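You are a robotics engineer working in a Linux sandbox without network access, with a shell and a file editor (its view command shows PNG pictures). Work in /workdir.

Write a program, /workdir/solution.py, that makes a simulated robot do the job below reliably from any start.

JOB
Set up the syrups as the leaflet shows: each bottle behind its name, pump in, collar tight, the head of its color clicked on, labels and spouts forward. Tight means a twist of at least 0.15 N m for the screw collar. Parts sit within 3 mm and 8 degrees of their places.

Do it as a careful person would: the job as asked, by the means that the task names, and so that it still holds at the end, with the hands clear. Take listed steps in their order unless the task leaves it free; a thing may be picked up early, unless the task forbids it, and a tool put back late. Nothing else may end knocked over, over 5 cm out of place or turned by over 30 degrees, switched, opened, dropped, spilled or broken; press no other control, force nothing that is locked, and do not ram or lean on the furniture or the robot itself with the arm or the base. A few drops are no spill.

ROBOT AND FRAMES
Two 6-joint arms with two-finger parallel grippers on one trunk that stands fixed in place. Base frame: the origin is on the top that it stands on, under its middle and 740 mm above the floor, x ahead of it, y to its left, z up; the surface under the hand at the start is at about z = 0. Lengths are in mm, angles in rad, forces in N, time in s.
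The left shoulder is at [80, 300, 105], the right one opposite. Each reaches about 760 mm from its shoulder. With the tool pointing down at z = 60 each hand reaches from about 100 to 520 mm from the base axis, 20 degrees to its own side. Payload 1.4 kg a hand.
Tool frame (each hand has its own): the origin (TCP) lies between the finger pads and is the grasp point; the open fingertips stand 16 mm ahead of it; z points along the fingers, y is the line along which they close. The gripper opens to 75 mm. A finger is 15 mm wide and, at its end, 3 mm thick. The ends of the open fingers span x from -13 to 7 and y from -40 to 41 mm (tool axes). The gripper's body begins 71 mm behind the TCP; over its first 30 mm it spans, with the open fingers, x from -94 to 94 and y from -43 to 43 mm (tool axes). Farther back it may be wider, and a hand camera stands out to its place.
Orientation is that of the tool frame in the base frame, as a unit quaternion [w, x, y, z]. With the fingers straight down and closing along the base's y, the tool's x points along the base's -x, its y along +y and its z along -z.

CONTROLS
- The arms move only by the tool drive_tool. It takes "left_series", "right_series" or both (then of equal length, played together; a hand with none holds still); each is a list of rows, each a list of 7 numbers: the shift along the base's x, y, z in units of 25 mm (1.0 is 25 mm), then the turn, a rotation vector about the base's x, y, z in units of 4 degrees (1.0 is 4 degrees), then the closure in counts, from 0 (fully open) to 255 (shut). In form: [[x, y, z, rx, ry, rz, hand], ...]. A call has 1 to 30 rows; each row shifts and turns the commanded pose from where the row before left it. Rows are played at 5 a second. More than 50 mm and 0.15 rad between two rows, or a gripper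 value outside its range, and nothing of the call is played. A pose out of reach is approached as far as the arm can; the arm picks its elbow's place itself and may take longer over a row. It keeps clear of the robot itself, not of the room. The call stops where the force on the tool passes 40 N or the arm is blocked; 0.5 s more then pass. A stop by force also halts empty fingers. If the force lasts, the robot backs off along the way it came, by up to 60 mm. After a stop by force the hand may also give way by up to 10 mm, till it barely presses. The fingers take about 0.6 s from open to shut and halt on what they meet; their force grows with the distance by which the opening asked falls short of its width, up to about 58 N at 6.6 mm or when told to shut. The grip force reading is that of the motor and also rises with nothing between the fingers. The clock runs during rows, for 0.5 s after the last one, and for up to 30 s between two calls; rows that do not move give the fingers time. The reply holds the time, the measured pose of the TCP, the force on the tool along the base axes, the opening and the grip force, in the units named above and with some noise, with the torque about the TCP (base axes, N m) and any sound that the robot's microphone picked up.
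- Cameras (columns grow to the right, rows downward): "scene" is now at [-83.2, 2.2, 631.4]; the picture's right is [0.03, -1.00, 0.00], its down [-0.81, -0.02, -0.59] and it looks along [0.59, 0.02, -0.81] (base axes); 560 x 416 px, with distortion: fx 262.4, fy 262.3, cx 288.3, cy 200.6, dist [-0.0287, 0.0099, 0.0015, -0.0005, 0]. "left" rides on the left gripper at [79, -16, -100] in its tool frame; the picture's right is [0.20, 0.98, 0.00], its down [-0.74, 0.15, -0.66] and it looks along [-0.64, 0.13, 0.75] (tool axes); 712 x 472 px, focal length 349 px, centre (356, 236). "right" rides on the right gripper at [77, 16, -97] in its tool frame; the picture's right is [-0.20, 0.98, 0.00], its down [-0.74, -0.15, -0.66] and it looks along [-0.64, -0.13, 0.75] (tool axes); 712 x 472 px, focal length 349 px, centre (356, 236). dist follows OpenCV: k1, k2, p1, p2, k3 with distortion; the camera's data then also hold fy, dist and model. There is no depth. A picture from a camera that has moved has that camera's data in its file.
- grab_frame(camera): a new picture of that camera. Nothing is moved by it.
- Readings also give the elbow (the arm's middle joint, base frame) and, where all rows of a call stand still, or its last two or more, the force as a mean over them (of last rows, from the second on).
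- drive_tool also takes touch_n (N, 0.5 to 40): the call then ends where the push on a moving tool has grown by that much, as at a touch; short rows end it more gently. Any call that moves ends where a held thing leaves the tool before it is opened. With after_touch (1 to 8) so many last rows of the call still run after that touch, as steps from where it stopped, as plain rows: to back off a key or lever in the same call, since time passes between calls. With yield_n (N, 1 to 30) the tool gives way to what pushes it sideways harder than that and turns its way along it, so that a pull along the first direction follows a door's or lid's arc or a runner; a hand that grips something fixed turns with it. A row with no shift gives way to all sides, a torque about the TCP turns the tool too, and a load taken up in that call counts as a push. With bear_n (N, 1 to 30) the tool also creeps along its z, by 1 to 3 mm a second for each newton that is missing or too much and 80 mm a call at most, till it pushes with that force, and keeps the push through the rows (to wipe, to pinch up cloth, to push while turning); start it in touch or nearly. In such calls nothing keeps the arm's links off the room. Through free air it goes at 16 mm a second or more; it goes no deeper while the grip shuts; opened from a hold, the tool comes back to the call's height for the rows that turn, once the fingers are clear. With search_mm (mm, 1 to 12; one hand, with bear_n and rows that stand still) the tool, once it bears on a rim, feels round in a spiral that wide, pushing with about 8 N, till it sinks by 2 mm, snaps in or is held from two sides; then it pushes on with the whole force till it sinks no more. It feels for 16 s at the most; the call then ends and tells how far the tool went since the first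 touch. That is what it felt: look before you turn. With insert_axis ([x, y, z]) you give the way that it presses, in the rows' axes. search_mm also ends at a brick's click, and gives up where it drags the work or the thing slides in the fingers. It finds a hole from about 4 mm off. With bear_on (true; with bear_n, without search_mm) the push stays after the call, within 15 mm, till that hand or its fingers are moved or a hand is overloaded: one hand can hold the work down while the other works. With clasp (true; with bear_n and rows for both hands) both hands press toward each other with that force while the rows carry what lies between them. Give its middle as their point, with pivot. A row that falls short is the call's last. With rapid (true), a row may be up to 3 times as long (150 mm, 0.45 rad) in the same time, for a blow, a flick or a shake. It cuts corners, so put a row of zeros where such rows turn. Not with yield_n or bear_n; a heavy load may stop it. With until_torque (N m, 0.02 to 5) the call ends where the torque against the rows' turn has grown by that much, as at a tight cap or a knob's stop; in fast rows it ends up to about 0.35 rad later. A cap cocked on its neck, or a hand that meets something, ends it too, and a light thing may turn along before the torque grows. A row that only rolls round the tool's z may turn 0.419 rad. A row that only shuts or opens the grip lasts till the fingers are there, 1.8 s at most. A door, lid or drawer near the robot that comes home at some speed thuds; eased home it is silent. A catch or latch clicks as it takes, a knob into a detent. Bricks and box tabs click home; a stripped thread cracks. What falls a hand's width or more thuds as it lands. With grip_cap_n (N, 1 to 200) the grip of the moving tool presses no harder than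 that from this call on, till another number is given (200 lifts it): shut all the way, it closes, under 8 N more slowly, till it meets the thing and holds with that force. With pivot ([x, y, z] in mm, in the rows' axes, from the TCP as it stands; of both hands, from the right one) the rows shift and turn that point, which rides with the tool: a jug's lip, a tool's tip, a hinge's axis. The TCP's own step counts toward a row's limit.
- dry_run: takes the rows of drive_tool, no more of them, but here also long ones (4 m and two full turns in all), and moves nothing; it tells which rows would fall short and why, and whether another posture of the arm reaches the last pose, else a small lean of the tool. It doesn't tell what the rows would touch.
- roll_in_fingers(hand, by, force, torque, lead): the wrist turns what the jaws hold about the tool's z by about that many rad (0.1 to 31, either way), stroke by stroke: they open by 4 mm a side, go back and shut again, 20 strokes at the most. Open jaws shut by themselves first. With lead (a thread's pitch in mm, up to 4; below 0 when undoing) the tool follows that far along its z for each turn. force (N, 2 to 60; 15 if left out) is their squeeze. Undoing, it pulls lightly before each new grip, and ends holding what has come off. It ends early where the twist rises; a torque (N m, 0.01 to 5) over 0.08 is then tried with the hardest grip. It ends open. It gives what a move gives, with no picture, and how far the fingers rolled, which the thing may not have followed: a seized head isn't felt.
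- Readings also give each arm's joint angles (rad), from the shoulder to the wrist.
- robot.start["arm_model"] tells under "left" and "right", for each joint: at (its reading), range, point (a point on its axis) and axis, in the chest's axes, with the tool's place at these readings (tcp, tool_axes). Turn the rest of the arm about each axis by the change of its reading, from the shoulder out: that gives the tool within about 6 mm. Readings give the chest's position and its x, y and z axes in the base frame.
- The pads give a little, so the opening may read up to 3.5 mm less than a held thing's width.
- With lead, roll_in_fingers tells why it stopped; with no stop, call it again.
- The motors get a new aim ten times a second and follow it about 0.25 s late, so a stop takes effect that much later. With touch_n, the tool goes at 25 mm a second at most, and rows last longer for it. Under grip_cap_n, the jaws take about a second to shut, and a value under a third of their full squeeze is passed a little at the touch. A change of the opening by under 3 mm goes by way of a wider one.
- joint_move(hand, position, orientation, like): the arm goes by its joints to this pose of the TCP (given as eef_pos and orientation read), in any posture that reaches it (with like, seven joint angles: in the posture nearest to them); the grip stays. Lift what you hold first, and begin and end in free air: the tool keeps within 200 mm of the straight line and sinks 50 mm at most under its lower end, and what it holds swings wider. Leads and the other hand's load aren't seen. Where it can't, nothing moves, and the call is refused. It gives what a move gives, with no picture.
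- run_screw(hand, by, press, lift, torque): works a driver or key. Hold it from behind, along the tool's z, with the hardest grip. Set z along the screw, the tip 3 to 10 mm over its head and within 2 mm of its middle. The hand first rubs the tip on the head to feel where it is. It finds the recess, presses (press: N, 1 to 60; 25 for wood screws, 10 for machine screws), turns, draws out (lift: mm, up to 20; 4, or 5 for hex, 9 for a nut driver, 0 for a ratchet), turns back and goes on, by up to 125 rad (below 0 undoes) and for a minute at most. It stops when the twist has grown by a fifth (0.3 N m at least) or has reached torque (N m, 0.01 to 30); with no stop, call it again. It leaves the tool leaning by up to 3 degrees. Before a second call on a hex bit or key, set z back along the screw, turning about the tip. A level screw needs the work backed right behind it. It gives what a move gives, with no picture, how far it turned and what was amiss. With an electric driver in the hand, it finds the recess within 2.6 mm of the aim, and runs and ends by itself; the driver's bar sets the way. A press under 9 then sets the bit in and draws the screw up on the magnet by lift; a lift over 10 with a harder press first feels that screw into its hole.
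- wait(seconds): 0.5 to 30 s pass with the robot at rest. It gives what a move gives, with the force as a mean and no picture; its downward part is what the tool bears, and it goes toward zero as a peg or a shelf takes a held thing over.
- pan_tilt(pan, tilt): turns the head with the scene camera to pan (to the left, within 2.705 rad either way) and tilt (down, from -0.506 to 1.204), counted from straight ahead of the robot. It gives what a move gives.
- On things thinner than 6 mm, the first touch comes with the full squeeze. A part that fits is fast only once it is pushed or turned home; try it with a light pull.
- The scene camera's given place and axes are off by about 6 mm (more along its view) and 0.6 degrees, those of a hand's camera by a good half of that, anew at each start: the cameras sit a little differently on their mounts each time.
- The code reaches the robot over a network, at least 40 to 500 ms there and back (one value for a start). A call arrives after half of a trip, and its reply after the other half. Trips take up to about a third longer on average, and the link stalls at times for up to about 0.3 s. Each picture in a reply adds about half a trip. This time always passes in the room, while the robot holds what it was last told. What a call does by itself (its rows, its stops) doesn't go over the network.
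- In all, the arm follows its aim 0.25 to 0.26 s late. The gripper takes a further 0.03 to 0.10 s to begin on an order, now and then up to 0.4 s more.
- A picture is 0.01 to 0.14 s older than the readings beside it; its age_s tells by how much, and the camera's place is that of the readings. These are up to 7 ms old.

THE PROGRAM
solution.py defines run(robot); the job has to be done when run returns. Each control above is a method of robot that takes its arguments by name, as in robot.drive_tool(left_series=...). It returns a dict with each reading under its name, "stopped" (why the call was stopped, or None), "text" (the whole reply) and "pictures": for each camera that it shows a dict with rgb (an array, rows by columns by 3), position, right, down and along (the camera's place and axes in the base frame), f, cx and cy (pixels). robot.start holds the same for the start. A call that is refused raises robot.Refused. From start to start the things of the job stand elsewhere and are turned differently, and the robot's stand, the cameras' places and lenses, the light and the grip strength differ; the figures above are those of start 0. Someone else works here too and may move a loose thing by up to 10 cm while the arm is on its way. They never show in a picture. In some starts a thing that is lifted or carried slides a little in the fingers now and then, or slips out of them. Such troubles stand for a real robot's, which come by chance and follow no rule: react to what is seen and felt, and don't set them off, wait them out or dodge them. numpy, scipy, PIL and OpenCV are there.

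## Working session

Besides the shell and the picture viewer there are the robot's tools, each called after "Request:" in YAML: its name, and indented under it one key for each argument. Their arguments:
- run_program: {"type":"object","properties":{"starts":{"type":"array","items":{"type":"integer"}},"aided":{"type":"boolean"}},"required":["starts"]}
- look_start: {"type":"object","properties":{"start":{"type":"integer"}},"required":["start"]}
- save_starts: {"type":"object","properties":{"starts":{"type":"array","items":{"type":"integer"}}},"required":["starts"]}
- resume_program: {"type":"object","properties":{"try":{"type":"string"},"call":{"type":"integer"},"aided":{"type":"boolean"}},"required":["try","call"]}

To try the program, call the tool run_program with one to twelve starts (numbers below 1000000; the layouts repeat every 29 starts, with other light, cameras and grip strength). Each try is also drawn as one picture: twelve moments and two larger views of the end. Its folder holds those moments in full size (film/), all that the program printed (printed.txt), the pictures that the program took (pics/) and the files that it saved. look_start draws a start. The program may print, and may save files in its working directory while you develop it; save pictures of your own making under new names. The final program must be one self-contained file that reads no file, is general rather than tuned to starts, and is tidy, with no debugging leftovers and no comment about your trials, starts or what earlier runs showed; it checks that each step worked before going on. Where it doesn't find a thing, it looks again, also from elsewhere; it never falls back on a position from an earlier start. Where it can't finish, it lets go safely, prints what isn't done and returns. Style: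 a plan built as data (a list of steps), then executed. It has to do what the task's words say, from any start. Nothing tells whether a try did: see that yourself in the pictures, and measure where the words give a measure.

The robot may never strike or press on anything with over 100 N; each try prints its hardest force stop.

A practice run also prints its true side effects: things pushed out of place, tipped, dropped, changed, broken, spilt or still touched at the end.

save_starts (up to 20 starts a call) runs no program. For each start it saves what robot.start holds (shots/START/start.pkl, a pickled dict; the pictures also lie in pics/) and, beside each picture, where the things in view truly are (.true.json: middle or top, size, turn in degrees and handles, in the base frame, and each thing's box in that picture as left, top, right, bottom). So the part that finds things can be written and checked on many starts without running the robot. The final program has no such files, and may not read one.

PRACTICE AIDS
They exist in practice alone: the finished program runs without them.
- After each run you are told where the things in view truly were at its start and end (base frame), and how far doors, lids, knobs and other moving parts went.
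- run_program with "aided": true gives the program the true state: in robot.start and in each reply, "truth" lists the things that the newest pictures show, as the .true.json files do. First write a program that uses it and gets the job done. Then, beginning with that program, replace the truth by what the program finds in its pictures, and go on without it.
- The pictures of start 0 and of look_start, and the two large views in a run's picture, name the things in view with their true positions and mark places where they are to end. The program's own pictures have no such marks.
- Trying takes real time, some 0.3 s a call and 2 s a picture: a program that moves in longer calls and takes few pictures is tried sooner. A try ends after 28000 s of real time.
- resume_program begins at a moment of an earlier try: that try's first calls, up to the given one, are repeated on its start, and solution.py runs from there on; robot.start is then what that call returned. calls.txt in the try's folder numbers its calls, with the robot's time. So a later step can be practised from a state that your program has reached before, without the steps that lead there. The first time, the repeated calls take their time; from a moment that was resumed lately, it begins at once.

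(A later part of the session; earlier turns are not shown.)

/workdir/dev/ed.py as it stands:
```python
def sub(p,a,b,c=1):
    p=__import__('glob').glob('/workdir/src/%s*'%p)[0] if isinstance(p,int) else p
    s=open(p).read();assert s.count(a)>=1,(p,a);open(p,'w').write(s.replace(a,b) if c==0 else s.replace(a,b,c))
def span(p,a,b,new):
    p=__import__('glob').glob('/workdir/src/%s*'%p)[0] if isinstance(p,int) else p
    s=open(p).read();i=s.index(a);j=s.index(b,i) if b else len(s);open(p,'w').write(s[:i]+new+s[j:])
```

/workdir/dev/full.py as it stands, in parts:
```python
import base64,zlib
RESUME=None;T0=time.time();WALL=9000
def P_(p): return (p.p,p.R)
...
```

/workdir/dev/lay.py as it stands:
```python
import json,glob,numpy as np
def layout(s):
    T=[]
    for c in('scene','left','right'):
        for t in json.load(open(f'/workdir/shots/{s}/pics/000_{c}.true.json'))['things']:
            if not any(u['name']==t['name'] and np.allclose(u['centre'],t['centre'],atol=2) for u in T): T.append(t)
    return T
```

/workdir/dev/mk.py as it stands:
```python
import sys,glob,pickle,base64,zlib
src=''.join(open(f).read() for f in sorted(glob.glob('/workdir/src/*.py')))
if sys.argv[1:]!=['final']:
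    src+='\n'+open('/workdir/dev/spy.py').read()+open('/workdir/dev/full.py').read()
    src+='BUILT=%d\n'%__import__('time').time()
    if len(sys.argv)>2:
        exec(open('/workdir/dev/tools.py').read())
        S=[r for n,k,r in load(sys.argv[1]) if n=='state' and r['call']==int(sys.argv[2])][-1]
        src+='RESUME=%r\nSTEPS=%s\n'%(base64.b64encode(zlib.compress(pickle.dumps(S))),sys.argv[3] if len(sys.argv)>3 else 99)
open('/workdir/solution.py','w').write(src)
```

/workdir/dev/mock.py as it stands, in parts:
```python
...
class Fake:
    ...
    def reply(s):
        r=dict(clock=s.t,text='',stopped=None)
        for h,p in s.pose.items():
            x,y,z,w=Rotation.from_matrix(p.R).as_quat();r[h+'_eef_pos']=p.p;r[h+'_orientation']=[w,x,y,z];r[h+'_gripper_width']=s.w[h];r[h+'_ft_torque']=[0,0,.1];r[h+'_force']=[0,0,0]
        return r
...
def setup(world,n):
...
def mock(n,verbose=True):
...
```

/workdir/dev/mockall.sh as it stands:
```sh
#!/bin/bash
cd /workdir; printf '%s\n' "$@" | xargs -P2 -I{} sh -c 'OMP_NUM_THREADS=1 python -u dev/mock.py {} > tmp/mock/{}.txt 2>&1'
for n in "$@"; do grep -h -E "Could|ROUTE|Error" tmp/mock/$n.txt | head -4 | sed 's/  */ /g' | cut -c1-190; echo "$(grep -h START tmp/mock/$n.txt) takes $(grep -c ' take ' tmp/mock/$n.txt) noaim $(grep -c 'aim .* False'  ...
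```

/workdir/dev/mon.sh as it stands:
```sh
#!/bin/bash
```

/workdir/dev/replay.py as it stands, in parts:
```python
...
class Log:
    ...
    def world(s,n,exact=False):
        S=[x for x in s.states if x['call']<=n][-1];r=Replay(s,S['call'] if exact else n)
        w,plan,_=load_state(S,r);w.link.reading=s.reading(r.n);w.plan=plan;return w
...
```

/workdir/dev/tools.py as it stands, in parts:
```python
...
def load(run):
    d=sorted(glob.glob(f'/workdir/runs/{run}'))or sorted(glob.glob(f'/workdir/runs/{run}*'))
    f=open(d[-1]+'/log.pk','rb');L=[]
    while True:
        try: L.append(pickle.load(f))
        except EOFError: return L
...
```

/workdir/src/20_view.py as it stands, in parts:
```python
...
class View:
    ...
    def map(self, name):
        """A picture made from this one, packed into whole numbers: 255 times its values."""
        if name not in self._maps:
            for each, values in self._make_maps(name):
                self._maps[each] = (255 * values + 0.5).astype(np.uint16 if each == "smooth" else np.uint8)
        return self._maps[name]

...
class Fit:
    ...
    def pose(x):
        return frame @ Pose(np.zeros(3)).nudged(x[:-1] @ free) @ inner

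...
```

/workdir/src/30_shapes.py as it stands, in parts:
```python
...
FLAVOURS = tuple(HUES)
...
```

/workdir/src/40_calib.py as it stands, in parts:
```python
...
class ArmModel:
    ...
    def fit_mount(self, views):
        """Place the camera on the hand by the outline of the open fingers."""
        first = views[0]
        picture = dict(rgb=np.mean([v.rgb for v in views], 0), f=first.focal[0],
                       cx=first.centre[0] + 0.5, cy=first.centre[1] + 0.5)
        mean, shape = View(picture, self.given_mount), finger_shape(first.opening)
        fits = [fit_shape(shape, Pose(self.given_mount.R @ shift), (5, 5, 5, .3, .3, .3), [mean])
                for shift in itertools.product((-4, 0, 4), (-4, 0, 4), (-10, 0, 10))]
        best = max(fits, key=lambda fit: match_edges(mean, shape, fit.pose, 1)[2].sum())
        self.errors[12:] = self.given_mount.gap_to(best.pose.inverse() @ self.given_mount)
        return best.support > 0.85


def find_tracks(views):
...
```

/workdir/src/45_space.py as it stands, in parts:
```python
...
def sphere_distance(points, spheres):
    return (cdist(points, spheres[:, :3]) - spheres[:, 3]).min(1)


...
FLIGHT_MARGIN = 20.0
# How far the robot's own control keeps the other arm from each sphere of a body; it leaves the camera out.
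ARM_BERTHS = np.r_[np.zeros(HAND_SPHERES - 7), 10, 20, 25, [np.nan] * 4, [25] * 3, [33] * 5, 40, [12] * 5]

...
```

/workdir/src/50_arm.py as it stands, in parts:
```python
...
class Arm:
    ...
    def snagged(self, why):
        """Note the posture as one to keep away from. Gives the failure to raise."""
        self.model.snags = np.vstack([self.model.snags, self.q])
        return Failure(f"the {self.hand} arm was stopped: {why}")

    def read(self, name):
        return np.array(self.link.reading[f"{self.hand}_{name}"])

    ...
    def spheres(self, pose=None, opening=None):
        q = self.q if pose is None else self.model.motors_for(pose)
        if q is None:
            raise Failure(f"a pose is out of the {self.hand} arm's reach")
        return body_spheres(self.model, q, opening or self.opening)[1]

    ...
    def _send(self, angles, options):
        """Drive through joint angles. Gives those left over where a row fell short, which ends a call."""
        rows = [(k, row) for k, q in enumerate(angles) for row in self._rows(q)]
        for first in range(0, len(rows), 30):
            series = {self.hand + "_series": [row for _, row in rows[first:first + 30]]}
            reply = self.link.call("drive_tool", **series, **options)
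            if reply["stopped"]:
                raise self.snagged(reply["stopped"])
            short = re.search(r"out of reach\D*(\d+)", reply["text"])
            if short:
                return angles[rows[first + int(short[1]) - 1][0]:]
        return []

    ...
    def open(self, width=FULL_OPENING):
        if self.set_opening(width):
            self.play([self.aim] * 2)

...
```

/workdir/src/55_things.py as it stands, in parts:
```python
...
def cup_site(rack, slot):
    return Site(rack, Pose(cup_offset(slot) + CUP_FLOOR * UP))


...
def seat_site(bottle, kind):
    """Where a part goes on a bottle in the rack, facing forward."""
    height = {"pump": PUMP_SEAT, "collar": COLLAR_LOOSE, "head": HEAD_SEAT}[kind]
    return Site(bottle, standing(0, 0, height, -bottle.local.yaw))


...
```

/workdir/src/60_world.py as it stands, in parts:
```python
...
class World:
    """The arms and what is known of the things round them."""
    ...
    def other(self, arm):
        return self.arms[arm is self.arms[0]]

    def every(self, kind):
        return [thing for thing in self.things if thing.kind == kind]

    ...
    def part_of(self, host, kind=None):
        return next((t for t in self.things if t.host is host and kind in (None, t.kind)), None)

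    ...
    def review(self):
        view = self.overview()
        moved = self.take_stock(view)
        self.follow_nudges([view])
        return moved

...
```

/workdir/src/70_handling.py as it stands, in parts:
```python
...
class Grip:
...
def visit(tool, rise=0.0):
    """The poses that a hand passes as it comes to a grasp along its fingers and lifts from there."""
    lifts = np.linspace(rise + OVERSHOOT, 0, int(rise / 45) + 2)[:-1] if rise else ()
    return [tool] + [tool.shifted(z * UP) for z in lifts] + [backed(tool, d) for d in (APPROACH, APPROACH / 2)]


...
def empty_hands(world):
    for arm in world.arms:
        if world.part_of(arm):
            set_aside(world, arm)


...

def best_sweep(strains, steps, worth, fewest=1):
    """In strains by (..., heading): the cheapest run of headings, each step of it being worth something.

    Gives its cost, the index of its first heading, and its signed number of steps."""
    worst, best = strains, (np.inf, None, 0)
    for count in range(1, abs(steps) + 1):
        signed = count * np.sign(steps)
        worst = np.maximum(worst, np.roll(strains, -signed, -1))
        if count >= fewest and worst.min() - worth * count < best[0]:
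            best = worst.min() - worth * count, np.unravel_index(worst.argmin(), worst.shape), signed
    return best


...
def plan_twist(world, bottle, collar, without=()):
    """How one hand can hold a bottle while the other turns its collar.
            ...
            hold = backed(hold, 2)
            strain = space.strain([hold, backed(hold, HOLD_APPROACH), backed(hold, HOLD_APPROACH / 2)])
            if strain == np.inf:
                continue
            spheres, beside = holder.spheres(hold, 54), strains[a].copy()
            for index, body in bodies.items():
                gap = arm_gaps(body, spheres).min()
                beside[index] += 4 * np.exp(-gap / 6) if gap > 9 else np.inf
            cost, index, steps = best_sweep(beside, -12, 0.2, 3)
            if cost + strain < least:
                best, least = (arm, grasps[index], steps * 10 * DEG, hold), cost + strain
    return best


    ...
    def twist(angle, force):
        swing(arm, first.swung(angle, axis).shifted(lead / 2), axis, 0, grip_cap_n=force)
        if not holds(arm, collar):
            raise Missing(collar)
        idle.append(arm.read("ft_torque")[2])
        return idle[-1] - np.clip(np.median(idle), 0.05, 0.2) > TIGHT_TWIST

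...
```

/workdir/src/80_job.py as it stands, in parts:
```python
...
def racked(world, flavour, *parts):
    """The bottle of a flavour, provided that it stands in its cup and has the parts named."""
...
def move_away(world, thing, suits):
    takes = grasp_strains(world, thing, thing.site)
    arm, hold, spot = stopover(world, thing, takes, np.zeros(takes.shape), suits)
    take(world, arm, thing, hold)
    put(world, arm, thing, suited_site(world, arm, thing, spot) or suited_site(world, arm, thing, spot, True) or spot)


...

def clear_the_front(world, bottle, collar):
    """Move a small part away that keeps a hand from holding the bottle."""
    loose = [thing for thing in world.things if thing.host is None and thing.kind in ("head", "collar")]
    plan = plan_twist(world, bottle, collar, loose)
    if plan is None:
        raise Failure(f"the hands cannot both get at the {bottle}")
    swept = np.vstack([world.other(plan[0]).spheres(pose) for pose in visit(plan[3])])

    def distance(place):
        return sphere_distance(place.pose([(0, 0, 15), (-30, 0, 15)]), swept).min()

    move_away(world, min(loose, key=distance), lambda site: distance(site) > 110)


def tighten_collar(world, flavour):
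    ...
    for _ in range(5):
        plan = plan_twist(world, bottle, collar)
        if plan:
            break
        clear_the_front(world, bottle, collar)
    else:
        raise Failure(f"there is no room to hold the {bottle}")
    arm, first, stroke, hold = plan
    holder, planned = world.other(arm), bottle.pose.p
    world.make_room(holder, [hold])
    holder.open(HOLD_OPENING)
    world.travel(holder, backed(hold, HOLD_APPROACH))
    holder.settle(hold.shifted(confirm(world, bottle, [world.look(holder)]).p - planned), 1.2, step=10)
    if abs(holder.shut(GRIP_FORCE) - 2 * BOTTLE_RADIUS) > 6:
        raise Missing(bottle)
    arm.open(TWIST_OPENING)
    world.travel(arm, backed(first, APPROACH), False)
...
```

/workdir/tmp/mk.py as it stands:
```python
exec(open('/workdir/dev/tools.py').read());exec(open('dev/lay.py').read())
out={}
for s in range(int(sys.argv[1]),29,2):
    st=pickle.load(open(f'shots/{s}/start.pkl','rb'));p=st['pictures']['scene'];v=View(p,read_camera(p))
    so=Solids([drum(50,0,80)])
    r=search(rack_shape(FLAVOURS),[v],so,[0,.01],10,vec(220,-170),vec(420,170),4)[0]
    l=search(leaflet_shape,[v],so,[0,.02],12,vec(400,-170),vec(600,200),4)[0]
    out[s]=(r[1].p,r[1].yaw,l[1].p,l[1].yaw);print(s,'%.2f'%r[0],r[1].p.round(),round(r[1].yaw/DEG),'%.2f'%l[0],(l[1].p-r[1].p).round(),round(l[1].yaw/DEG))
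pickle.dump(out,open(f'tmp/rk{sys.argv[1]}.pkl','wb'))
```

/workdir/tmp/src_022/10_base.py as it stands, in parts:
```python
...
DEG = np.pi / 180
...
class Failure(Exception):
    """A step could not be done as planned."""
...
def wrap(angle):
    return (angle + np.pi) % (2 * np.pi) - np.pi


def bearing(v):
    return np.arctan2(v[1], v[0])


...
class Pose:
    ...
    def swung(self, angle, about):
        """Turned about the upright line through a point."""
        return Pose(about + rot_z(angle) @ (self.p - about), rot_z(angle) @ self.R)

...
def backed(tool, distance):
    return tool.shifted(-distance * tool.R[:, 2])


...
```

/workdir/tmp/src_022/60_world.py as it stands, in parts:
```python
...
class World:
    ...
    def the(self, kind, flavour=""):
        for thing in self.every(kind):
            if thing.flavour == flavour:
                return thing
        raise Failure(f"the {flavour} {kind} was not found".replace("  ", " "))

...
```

```bash
cd /workdir && sed -n 75,232p src/40_calib.py; sleep 540; ls -t tmp/mock | head -2
```

```text
def find_tracks(views):
    """Points seen in three or more views: their places, and (view, point, pixel) of each sighting."""
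    sift = cv2.SIFT_create(1500, contrastThreshold=0.015, enable_precise_upscale=True)
    pixels, looks = [], []
    for view in views:
        mask = cv2.erode(view.map("open"), np.ones((21, 21), np.uint8))
        keys, described = sift.detectAndCompute(cv2.cvtColor(view.rgb, cv2.COLOR_RGB2GRAY), mask)
        pixels.append(np.array([k.pt for k in keys]))
        looks.append(unit(np.sqrt(described)) if len(keys) > 20 else None)
    parent = {}

    def root(node):
        while parent.setdefault(node, node) != node:
            node = parent[node]
        return node

    for i, j in itertools.combinations([k for k, d in enumerate(looks) if d is not None], 2):
        apart = 2 - 2 * looks[i] @ looks[j].T
        nearest, two = apart.argmin(1), np.partition(apart, 1, axis=1)
        mine = np.flatnonzero((two[:, 0] < 0.6 * two[:, 1])
                              & (apart.argmin(0)[nearest] == np.arange(len(nearest))))
        if len(mine) < 15:
            continue
        a, b = ((pixels[k][m] - views[k].centre) / views[k].focal
                for k, m in ((i, mine), (j, nearest[mine])))
        agree = cv2.findEssentialMat(a, b, np.eye(3), cv2.RANSAC, 0.99, 0.003, 100)[1]
        if agree is not None and agree.sum() >= 15:
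            for m in mine[agree.ravel() > 0]:
                parent[root((i, m))] = root((j, nearest[m]))
    groups = {}
    for node in list(parent):
        groups.setdefault(root(node), []).append(node)
    points, sightings = [], []
    for group in groups.values():
        if len(group) < 3 or len({i for i, _ in group}) < len(group):
            continue
        rays = np.array([views[i].rays(pixels[i][m]) for i, m in group])
        eyes = np.array([views[i].camera.p for i, _ in group])
        across = np.eye(3) - rays[:, :, None] * rays[:, None]
        if np.linalg.eigvalsh(across.sum(0))[0] < 0.03:
            continue
        point = np.linalg.solve(across.sum(0), np.einsum("nij,nj->i", across, eyes))
        depth = ((point - eyes) * rays).sum(1)
        if 60 < depth.min() < 1000 and (depth > 0.97 * norm(point - eyes)).all():
            sightings += [(i, len(points), *pixels[i][m]) for i, m in group]
            points.append(point)
    return np.reshape(points, (-1, 3)), np.reshape(sightings, (-1, 4))


def pixel_slopes(view, points):
    """How the points' pixels change with their place (n, 2, 3) and with the camera (n, 2, 6)."""
    reach = points - view.camera.p
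    local = reach @ view.camera.R
    flat = np.concatenate([np.tile(np.eye(2), (len(points), 1, 1)),
                           -(local[:, :2] / local[:, 2:])[:, :, None]], 2)
    by_place = flat * (view.focal[0] / local[:, 2])[:, None, None] @ view.camera.R.T
    return by_place, np.concatenate([-by_place, np.cross(by_place, reach[:, None])], 2)


class Calibration:
    """Adjusts both arm models until all their pictures agree with each other and with the table."""

    def __init__(self, models, views):
        self.models, self.views = models, views
        self.spreads = []
        for model in models:
            placed = model.fit_mount([v for v in views if v.model is model])
            self.spreads.append(ARM_SPREAD * np.repeat([1, 0.1 if placed else 1, 0.5], [12, 3, 3]))
        self.expected = [model.errors.copy() for model in models]
        for view in views:
            view.camera, view.tool = view.model.camera(view.q), view.model.tool(view.q)
        self.points, self.sightings = find_tracks(views)
        if len(self.points) < 60:
            raise Failure("too little texture in view to calibrate the arms")
        for scale in np.geomspace(25, 0.7, 12):
            self.step(scale, [], 0)

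    def anchor(self, things):
        """Tie the models to the table by things that are known to stand on it."""
        drop = np.median([thing.pose.p[2] for thing in things]) * UP
        self.points -= drop
        for model in self.models:
            model.errors[6:9] -= drop
        for view in self.views:
            view.camera = view.camera.shifted(-drop)
        for thing in things:
            thing.pose = thing.pose.shifted(-thing.pose.p[2] * UP)
        for reach in (10, 8, 6, 4, 3, 2, 2):
            self.step(0.7, things, reach)

    def step(self, scale, things, reach):
        """One Gauss-Newton step over the cameras, the arm errors, the things and the points."""
        arms_at = 6 * len(self.views)
        things_at = arms_at + 18 * len(self.models)
        size = things_at + 3 * len(things)
        normal, pull = 1e-3 * np.eye(size), np.zeros(size)
        point_normal = np.tile(1e-3 * np.eye(3), (len(self.points), 1, 1))
        point_pull = np.zeros((len(self.points), 3))
        coupling = np.zeros((len(self.points), 3, size))

        def add(columns, slope, miss, weight):
            normal[np.ix_(columns, columns)] += slope.T * weight @ slope
            pull[columns] -= slope.T @ (weight * miss)

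        for i, view in enumerate(self.views):
            own = np.arange(6 * i, 6 * i + 6)
            seen = self.sightings[self.sightings[:, 0] == i]
            which = seen[:, 1].astype(int)
            miss = view.project(self.points[which]) - seen[:, 2:]
            weight = 4 / (1 + (norm(miss) / scale) ** 2)
            by_place, by_camera = pixel_slopes(view, self.points[which])
            add(own, by_camera.reshape(-1, 6), miss.ravel(), np.repeat(weight, 2))
            weighted = by_place.transpose(0, 2, 1) * weight[:, None, None]
            point_normal[which] += weighted @ by_place
            point_pull[which] -= np.einsum("nij,nj->ni", weighted, miss)
            coupling[which, :, 6 * i:6 * i + 6] = weighted @ by_camera

            model = view.model
            told = model.camera(view.q)
            by_errors = np.array([told.gap_to(model.camera(view.q, model.errors + e))
                                  for e in 1e-4 * np.eye(18)]).T / 1e-4
            miss = told.gap_to(view.camera)
            trust = 1 / (1 + norm(miss / VIEW_SLACK) ** 2 / (25 * scale ** 2 + 12))
            add(np.r_[own, arms_at + 18 * self.models.index(model) + np.arange(18)],
                np.hstack([np.eye(6), -by_errors]), miss, trust / VIEW_SLACK ** 2)

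            for k, thing in enumerate(things):
                found, across, weight, _ = match_edges(view, thing.shape, thing.pose, reach)
                eye = thing.pose.inverse()(view.camera.p)
                points = thing.pose(np.vstack([e.points for e in thing.shape(eye)]))
                use = weight > 0
                miss = ((view.project(points) - found) * across).sum(1)[use]
                by_place, by_camera = (np.einsum("ni,nij->nj", across[use], s)
                                       for s in pixel_slopes(view, points[use]))
                by_turn = (by_place * np.cross(UP, points[use] - thing.pose.p)).sum(1)
                add(np.r_[own, things_at + 3 * k + np.arange(3)],
                    np.column_stack([by_camera, by_place[:, :2], by_turn * thing.has_corners]), miss,
                    0.5 * weight[use] / (1 + (miss / (0.4 * reach)) ** 2) ** 2)
        for k, model in enumerate(self.models):
            add(arms_at + 18 * k + np.arange(18), np.eye(18), model.errors - self.expected[k],
                self.spreads[k] ** -2.0)
        inverse = np.linalg.inv(point_normal)
        solved = (inverse @ coupling).reshape(-1, size)
        change = np.linalg.solve(normal - coupling.reshape(-1, size).T @ solved,
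                                 pull - solved.T @ point_pull.ravel())
        self.points += np.einsum("nij,nj->ni", inverse, point_pull - coupling @ change)
        for k, model in enumerate(self.models):
            model.errors += change[arms_at + 18 * k:][:18]
        for i, view in enumerate(self.views):
            view.camera = view.camera.nudged(change[6 * i:][:6])
            view.tool = view.camera @ view.model.mount().inverse()
        for k, thing in enumerate(things):
            x, y, turn = change[things_at + 3 * k:][:3]
            thing.pose = thing.pose.nudged(vec(x, y, 0, 0, 0, turn))
21.txt
22.txt
```

```bash
cd /workdir && while pgrep -f mockall >/dev/null; do sleep 5; done; cat tmp/mockall.txt | cut -c1-170
```

```text
START 0 clock 973 calls 431 pics 234 cpu 116 takes 17 noaim 1 strokes 60 60 60 50
START 1 clock 1014 calls 463 pics 241 cpu 112 takes 17 noaim 2 strokes 50 50 40 70
START 2 clock 1029 calls 474 pics 242 cpu 129 takes 18 noaim 2 strokes 70 70 70 30
START 3 clock 1026 calls 486 pics 245 cpu 112 takes 17 noaim 2 strokes 40 60 40 80
START 4 clock 1219 calls 564 pics 263 cpu 110 takes 19 noaim 1 strokes 60 80 70 30
START 5 clock 909 calls 393 pics 225 cpu 84 takes 17 noaim 3 strokes 40 70 70 70
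START 6 clock 1064 calls 477 pics 251 cpu 115 takes 19 noaim 6 strokes 30 70 80 60
START 7 clock 1028 calls 474 pics 244 cpu 93 takes 18 noaim 2 strokes 30 60 60 70
 ROUTE 8 1 left True 2.8s ['attempt', 'tighten_collar', 'travel', 'fly'] [337. -11. 106.] head 8 tilt 83 -> [357. 111. 117.] head -56 tilt 90
START 8 clock 953 calls 439 pics 242 cpu 79 takes 18 noaim 1 strokes 50 50 30 70
START 9 clock 1000 calls 457 pics 239 cpu 75 takes 17 noaim 0 strokes 30 50 50 80
START 10 clock 923 calls 430 pics 235 cpu 90 takes 17 noaim 1 strokes 50 40 60 70
Could not screw the lavender collar tight: the hands cannot both get at the lavender bottle.
 ROUTE 11 1 left True 3.9s ['attempt', 'tighten_collar', 'travel', 'fly'] [311. 258. 54.] head -91 tilt 35 -> [ 238. -178. 113.] head -16 tilt 95
 ROUTE 11 2 left True 2.1s ['attempt', 'tighten_collar', 'travel', 'fly'] [354. 200. 74.] head -0 tilt 15 -> [238. -98. 117.] head -16 tilt 90
Could not screw the lavender collar tight: the hands cannot both get at the lavender bottle.
START 11 clock 1147 calls 564 pics 251 cpu 130 takes 18 noaim 1 strokes 50 60 80
 ROUTE 12 1 right True 2.2s ['attempt', 'tighten_collar', 'travel', 'fly'] [388. 63. 68.] head 104 tilt 50 -> [244. 45. 117.] head 16 tilt 90
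START 12 clock 979 calls 429 pics 236 cpu 135 takes 18 noaim 2 strokes 70 80 70 40
START 13 clock 950 calls 400 pics 230 cpu 127 takes 18 noaim 2 strokes 70 40 40 40
START 14 clock 977 calls 450 pics 231 cpu 88 takes 16 noaim 1 strokes 50 30 60 80
START 15 clock 1126 calls 537 pics 268 cpu 127 takes 20 noaim 2 strokes 40 60 60 80
START 16 clock 1032 calls 469 pics 245 cpu 104 takes 18 noaim 1 strokes 30 50 60 80
START 17 clock 1085 calls 492 pics 252 cpu 86 takes 19 noaim 4 strokes 40 60 70 70
START 18 clock 958 calls 449 pics 239 cpu 62 takes 17 noaim 1 strokes 50 50 30 80
START 19 clock 1095 calls 486 pics 252 cpu 82 takes 20 noaim 2 strokes 60 70 30 70
 ROUTE 20 1 right True 2.0s ['attempt', 'tighten_collar', 'travel', 'fly'] [388. 183. 68.] head 104 tilt 50 -> [240. -13. 117.] head 16 tilt 90
START 20 clock 1088 calls 513 pics 249 cpu 76 takes 18 noaim 1 strokes 30 70 80 60
START 21 clock 1019 calls 463 pics 253 cpu 98 takes 20 noaim 1 strokes 50 50 60 70
START 22 clock 999 calls 443 pics 241 cpu 89 takes 18 noaim 1 strokes 60 60 40 60
START 23 clock 961 calls 423 pics 235 cpu 112 takes 18 noaim 4 strokes 50 70 40 60
START 24 clock 1044 calls 475 pics 246 cpu 109 takes 18 noaim 1 strokes 60 60 60 70
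START 25 clock 981 calls 451 pics 242 cpu 106 takes 18 noaim 1 strokes 70 50 50 50
START 26 clock 931 calls 415 pics 230 cpu 106 takes 17 noaim 1 strokes 50 60 60 70
START 27 clock 1010 calls 451 pics 244 cpu 103 takes 19 noaim 2 strokes 50 50 60 70
START 28 clock 962 calls 410 pics 228 cpu 94 takes 17 noaim 0 strokes 60 60 30 60
```

```bash
cd /workdir && cat > tmp/tw2.py <<'E'
__name__='x';exec(open('/workdir/dev/mock.py').read())
import os
if not os.path.exists('tmp/errs.pk'):
    E=[[a['errors'] for a in [r for n,k,r in load(os.path.basename(d)) if n=='state'][0]['arms']] for d in glob.glob('runs/022_*')];pickle.dump(E,open('tmp/errs.pk','wb'))
E=pickle.load(open('tmp/errs.pk','rb'))
def full(n,e=None):
    fake=Fake(n);w=World(fake);w.unseen=[];setup(w,n);rack=w.the('rack')
    if e is not None:
        for a,x in zip(w.arms,E[e]): a.model.errors=x.copy()
    for s,f in enumerate(FLAVOURS):
        b=w.the('bottle',f);b.site=cup_site(rack,s);w.every('pump')[s].site=seat_site(b,'pump');w.every('collar')[s].site=seat_site(b,'collar')
    return w
def show(p): return p and '%s %d t%d|h%d t%d'%(p[0].hand[0],-round(p[2]/DEG),round(np.arccos(-p[1].R[2,2])/DEG),round(wrap(bearing(p[3].R[:,1])-np.pi/2)/DEG),round(np.arccos(-p[3].R[2,2])/DEG))
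if len(sys.argv)>1:
  for a in sys.argv[1:]:
    n,s=map(int,a.split(':'));o=[]
    for e in range(0,10,1):
        w=full(n,e);b=w.the('bottle',FLAVOURS[s]);o.append(show(plan_twist(w,b,w.part_of(b,'collar'),w.every('head'))))
    print(a,b.pose.p.round(),round(b.host.pose.yaw/DEG),o,flush=True)
E
python - <<'E'
exec(open('/workdir/dev/ed.py').read())
sub(70,'best_sweep(beside, -12, 0.2, 3)','best_sweep(beside, -12, 0.2, 2)')
sub(50,'''            if reply["stopped"]:
                raise self.snagged(reply["stopped"])
''','''            if reply["stopped"]:
                slipped = "left the tool" in reply["stopped"]
                raise Failure("the grip was lost") if slipped else self.snagged(reply["stopped"])
''')
E
python tmp/tw2.py 11:3; python - <<'E'
import pickle,numpy as np
RK={**pickle.load(open('/workdir/tmp/rk0.pkl','rb')),**pickle.load(open('/workdir/tmp/rk1.pkl','rb'))}
print([(n,np.round(RK[n][0][:2]).tolist()) for n in sorted(RK)])
E=pickle.load(open('/workdir/tmp/errs.pk','rb'));print((np.array(E)[:,:,:6].reshape(-1,6).std(0)*57.3).round(1),(abs(np.array(E)[:,:,:6]).reshape(-1,6).max(0)*57.3).round(1))
E
```

```text
11:3 [ 280. -270.   16.] 0 [None, None, None, None, None, None, None, None, None, None]
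[(0, [337.0, 10.0]), (1, [384.0, -46.0]), (2, [334.0, 62.0]), (3, [371.0, -94.0]), (4, [281.0, 58.0]), (5, [331.0, -47.0]), (6, [278.0, -47.0]), (7, [375.0, -76.0]), (8, [381.0, -45.0]), (9, [376.0, -145.0]), (10, [385.0, -44.0]), (11, [280.0, -150.0]), (12, [286.0, 17.0]), (13, [376.0, 66.0]), (14, [392.0, -43.0]), (15, [387.0, -44.0]), (16, [369.0, -143.0]), (17, [326.0, -86.0]), (18, [384.0, -36.0]), (19, [330.0, -38.0]), (20, [282.0, -42.0]), (21, [394.0, -31.0]), (22, [393.0, 13.0]), (23, [332.0, -36.0]), (24, [337.0, -42.0]), (25, [375.0, 56.0]), (26, [385.0, -43.0]), (27, [375.0, -46.0]), (28, [382.0, 6.0])]
[0.4 0.4 0.3 1.9 1.4 2.2] [0.8 0.9 0.8 4.1 2.5 4.8]
```

```bash
cd /workdir && cat > tmp/tw3.py <<'E'
import sys;sys.argv=sys.argv[:1]
exec(open('/workdir/tmp/tw2.py').read())
def go(txt,f):
    w=full(11);b=w.the('bottle','lavender');f(w);p=plan_twist(w,b,w.part_of(b,'collar'),w.every('head'));print(txt,show(p),p and p[3].p.round());return w,p
go('now',lambda w:0)
def nobase(w): w.fixed=[b for b in w.fixed if abs(b.half[2]-31)>.1]
w,p=go('nobase',nobase)
B=ARM_BERTHS.copy();ARM_BERTHS[:]=0
w,p=go('noberth',lambda w:0)
w,p=go('neither',nobase)
arm,first,stroke,hold=p;h=w.other(arm)
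for t in (0,.5,1):
    a=arm.spheres(first.swung(t*stroke,first.p),49);b=h.spheres(hold,54);D=cdist(a[:,:3],b[:,:3])-a[:,3:]-b[:,3];D2=D-np.nan_to_num(np.maximum(B[:,None],B))
    print([(int(i),int(j),round(D[i,j])) for i,j in zip(*np.unravel_index(np.argsort(D2,None)[:4],D.shape))])
print(h.spheres(backed(hold,42))[[55,56,57,58,59]].round())
E
python tmp/tw3.py
```

```text
now None None
nobase None None
noberth r 20 t31|h-16 t95 [ 278. -269.  117.]
neither r 20 t31|h-16 t95 [ 278. -269.  117.]
[(67, 52, 19), (66, 52, 19), (66, 51, 30), (67, 57, 36)]
[(66, 52, 18), (67, 52, 20), (66, 51, 29), (67, 57, 37)]
[(66, 52, 17), (67, 52, 20), (66, 51, 29), (67, 57, 38)]
[[ 134. -231.   54.   19.]
 [ 136. -251.   24.   22.]
 [  75. -197.  198.   40.]
 [  73. -141.  126.   46.]
 [  74. -165.  174.   42.]]
```

```bash
cd /workdir && python - <<'E'
exec(open('/workdir/dev/ed.py').read())
sub(70,'best_sweep(beside, -12, 0.2, 2)','best_sweep(beside, -12, 0.2, 3)')
span(70,'''        if count >= fewest and''','''    return best

''','''        cost = worst.min() - worth * count + 3 * max(wanted - count, 0)
        if cost < best[0]:
            best = cost, np.unravel_index(worst.argmin(), worst.shape), signed
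''')
sub(70,'worth, fewest=1)','worth, wanted=1)')
sub(45,'''# How far the robot's own control keeps the other arm from each sphere of a body; it leaves the camera out.''','''# How far the robot's own control keeps the other arm from each sphere of a body.
# Anything may come close to the camera and the upper arm.''')
sub(45,'40, [12] * 5]','40, [np.nan] * 5]')
E
python tmp/tw2.py 11:3 9:3 6:3 & python tmp/tw2.py 4:0 16:3 11:2; wait
```

```text
11:3 [ 280. -270.   16.] 0 ['r 30 t39|h-16 t95', 'r 30 t31|h-16 t95', 'r 30 t31|h-16 t95', 'r 20 t39|h-16 t90', 'r 30 t31|h-16 t95', 'r 30 t31|h-16 t95', 'r 50 t23|h-16 t95', 'r 30 t31|h-16 t95', 'r 30 t39|h-16 t95', 'r 30 t31|h-16 t95']
4:0 [281. 178.  16.] 0 ['l 50 t39|h16 t90', 'l 50 t31|h16 t95', 'l 50 t39|h16 t90', 'l 50 t39|h16 t90', 'l 50 t31|h16 t95', 'l 50 t39|h16 t90', 'l 50 t47|h16 t90', 'l 50 t39|h16 t90', 'l 50 t39|h16 t95', 'l 50 t39|h16 t90']
16:3 [ 370. -263.   16.] 0 ['r 40 t31|h-16 t95', 'r 70 t23|h-8 t95', 'r 30 t39|h-8 t95', 'r 30 t39|h-8 t95', 'r 70 t23|h-8 t95', 'r 40 t39|h-8 t95', 'r 70 t23|h-8 t95', 'r 30 t39|h-8 t95', 'r 30 t31|h-8 t95', 'r 40 t31|h-16 t95']
9:3 [ 376. -265.   16.] 0 ['r 40 t31|h-16 t95', 'r 40 t31|h-16 t95', 'r 30 t39|h-8 t95', 'r 30 t31|h-8 t95', 'r 70 t23|h-8 t95', 'r 30 t31|h-8 t95', 'r 70 t23|h-8 t95', 'r 30 t39|h-8 t95', 'r 30 t39|h-8 t95', 'r 40 t31|h-16 t95']
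11:2 [ 280. -190.   16.] 0 ['r 50 t39|h-16 t90', 'r 50 t31|h-16 t95', 'r 40 t39|h-16 t95', 'r 50 t31|h-16 t95', 'r 40 t31|h-16 t95', 'r 40 t39|h-16 t95', 'r 50 t31|h-16 t95', 'r 40 t39|h-16 t95', 'r 40 t39|h-16 t90', 'r 50 t31|h-16 t95']
6:3 [ 278. -167.   16.] 0 ['r 60 t39|h-16 t95', 'r 60 t31|h-16 t95', 'r 50 t39|h-16 t90', 'r 60 t31|h-16 t95', 'r 50 t31|h-16 t95', 'r 50 t39|h-16 t90', 'r 50 t39|h-16 t90', 'r 50 t47|h-16 t90', 'r 50 t39|h-16 t90', 'r 60 t39|h-16 t95']
```

```bash
cd /workdir && sed -i 's/WALL=9000/WALL=11000/' dev/full.py && sed -i "s/stops so far|//; s/|stops so far//" dev/spy.py && cat dev/spy.py | head -30 && timeout 300 dev/mockall.sh 11 6 && python dev/mk.py && free -m && df -h . | tail -1 && (nohup dev/mon.sh >/dev/null 2>&1 &)
```

```text
import sys,pickle,time,traceback
def slim(r):
    r=dict(r)
    if r.get('pictures'): r['pictures']={c:dict(p,rgb=cv2.imencode('.png',p['rgb'])[1]) for c,p in r['pictures'].items()}
    return r
class Spy:
    def __init__(s,robot): s.r=robot;s.start=robot.start;s.Refused=robot.Refused;s.n=0;s.truths=[];s.f=open('log.pk','wb');s.put(('start',{},slim(robot.start)))
    def put(s,e): pickle.dump(e,s.f);s.f.flush()
    def __getattr__(s,n):
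        def f(**k):
            r=getattr(s.r,n)(**k);s.n+=1;s.put((n,k,slim(r)));s.last=r
            if n=='grab_frame' and r.get('truth'): s.truths=s.truths[-3:]+[r['truth']]
            extra=[l for l in r['text'].split('\n') if not l.startswith(('left_','right_','clock','chest','head pan'))and 'allow a turn' not in l]
            if extra and n!='grab_frame': print('   #',s.n,extra)
            return r
        return f
 ROUTE 11 1 left True 2.1s ['attempt', 'tighten_collar', 'travel', 'fly'] [243. 24. 172.] head -65 tilt 80 -> [ 238. -258. 113.] head -16 tilt 95
 ROUTE 11 2 left True 2.1s ['make_room', 'park', 'travel', 'fly'] [ 238. -257. 114.] head -17 tilt 95 -> [174. 545. 235.] head 65 tilt 20
START 11 clock 1263 calls 605 pics 276 cpu 133 takes 20 noaim 2 strokes 30 50 60 80
START 6 clock 1028 calls 475 pics 248 cpu 109 takes 18 noaim 5 strokes 30 20 20 60
               total        used        free      shared  buff/cache   available
Mem:            3984         384        3108          13         735        3600
Swap:              0           0           0
/dev/vda        252G  6.2G   76G   8% /
```

```bash
cd /workdir && python - <<'E'
exec(open('/workdir/dev/ed.py').read())
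span(80,'def clear_the_front','''    holder, planned =''','''def room_to_twist(world, bottle, collar):
    """Move the small parts away that keep a hand from holding the bottle well. Gives the plan for the twist."""
    for count in range(5):
        plan = plan_twist(world, bottle, collar)
        if plan and (plan[2] < -25 * DEG or count > 2):
            return plan
        loose = [thing for thing in world.things if thing.host is None and thing.kind in ("head", "collar")]
        ideal = plan_twist(world, bottle, collar, loose)
        if ideal is None:
            break
        if plan and plan[2] <= ideal[2]:
            return plan
        swept = np.vstack([world.other(ideal[0]).spheres(pose) for pose in visit(ideal[3])])

        def distance(place):
            return sphere_distance(place.pose([(0, 0, 15), (-30, 0, 15)]), swept).min()

        move_away(world, min(loose, key=distance), lambda site: distance(site) > 110)
    raise Failure(f"the hands cannot both get at the {bottle}")


def tighten_collar(world, flavour):
    bottle = racked(world, flavour, "collar")
    collar = world.part_of(bottle, "collar")
    empty_hands(world)
    world.review()
    arm, first, stroke, hold = room_to_twist(world, bottle, collar)
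''')
E
sed -i "s/'clock','chest'/'stops so far','clock','chest'/" dev/spy.py; timeout 400 dev/mockall.sh 17 6 && python dev/mk.py
```

```text
START 17 clock 1084 calls 491 pics 252 cpu 113 takes 19 noaim 3 strokes 40 60 70 70
 ROUTE 6 1 left True 2.1s ['attempt', 'tighten_collar', 'travel', 'fly'] [ 392. -103. 54.] head -104 tilt 35 -> [236. -74. 117.] head -16 tilt 90
 ROUTE 6 2 left True 2.1s ['make_room', 'park', 'travel', 'fly'] [236. -75. 117.] head -16 tilt 90 -> [174. 545. 235.] head 65 tilt 20
START 6 clock 1064 calls 477 pics 251 cpu 127 takes 19 noaim 6 strokes 30 70 80 60
```

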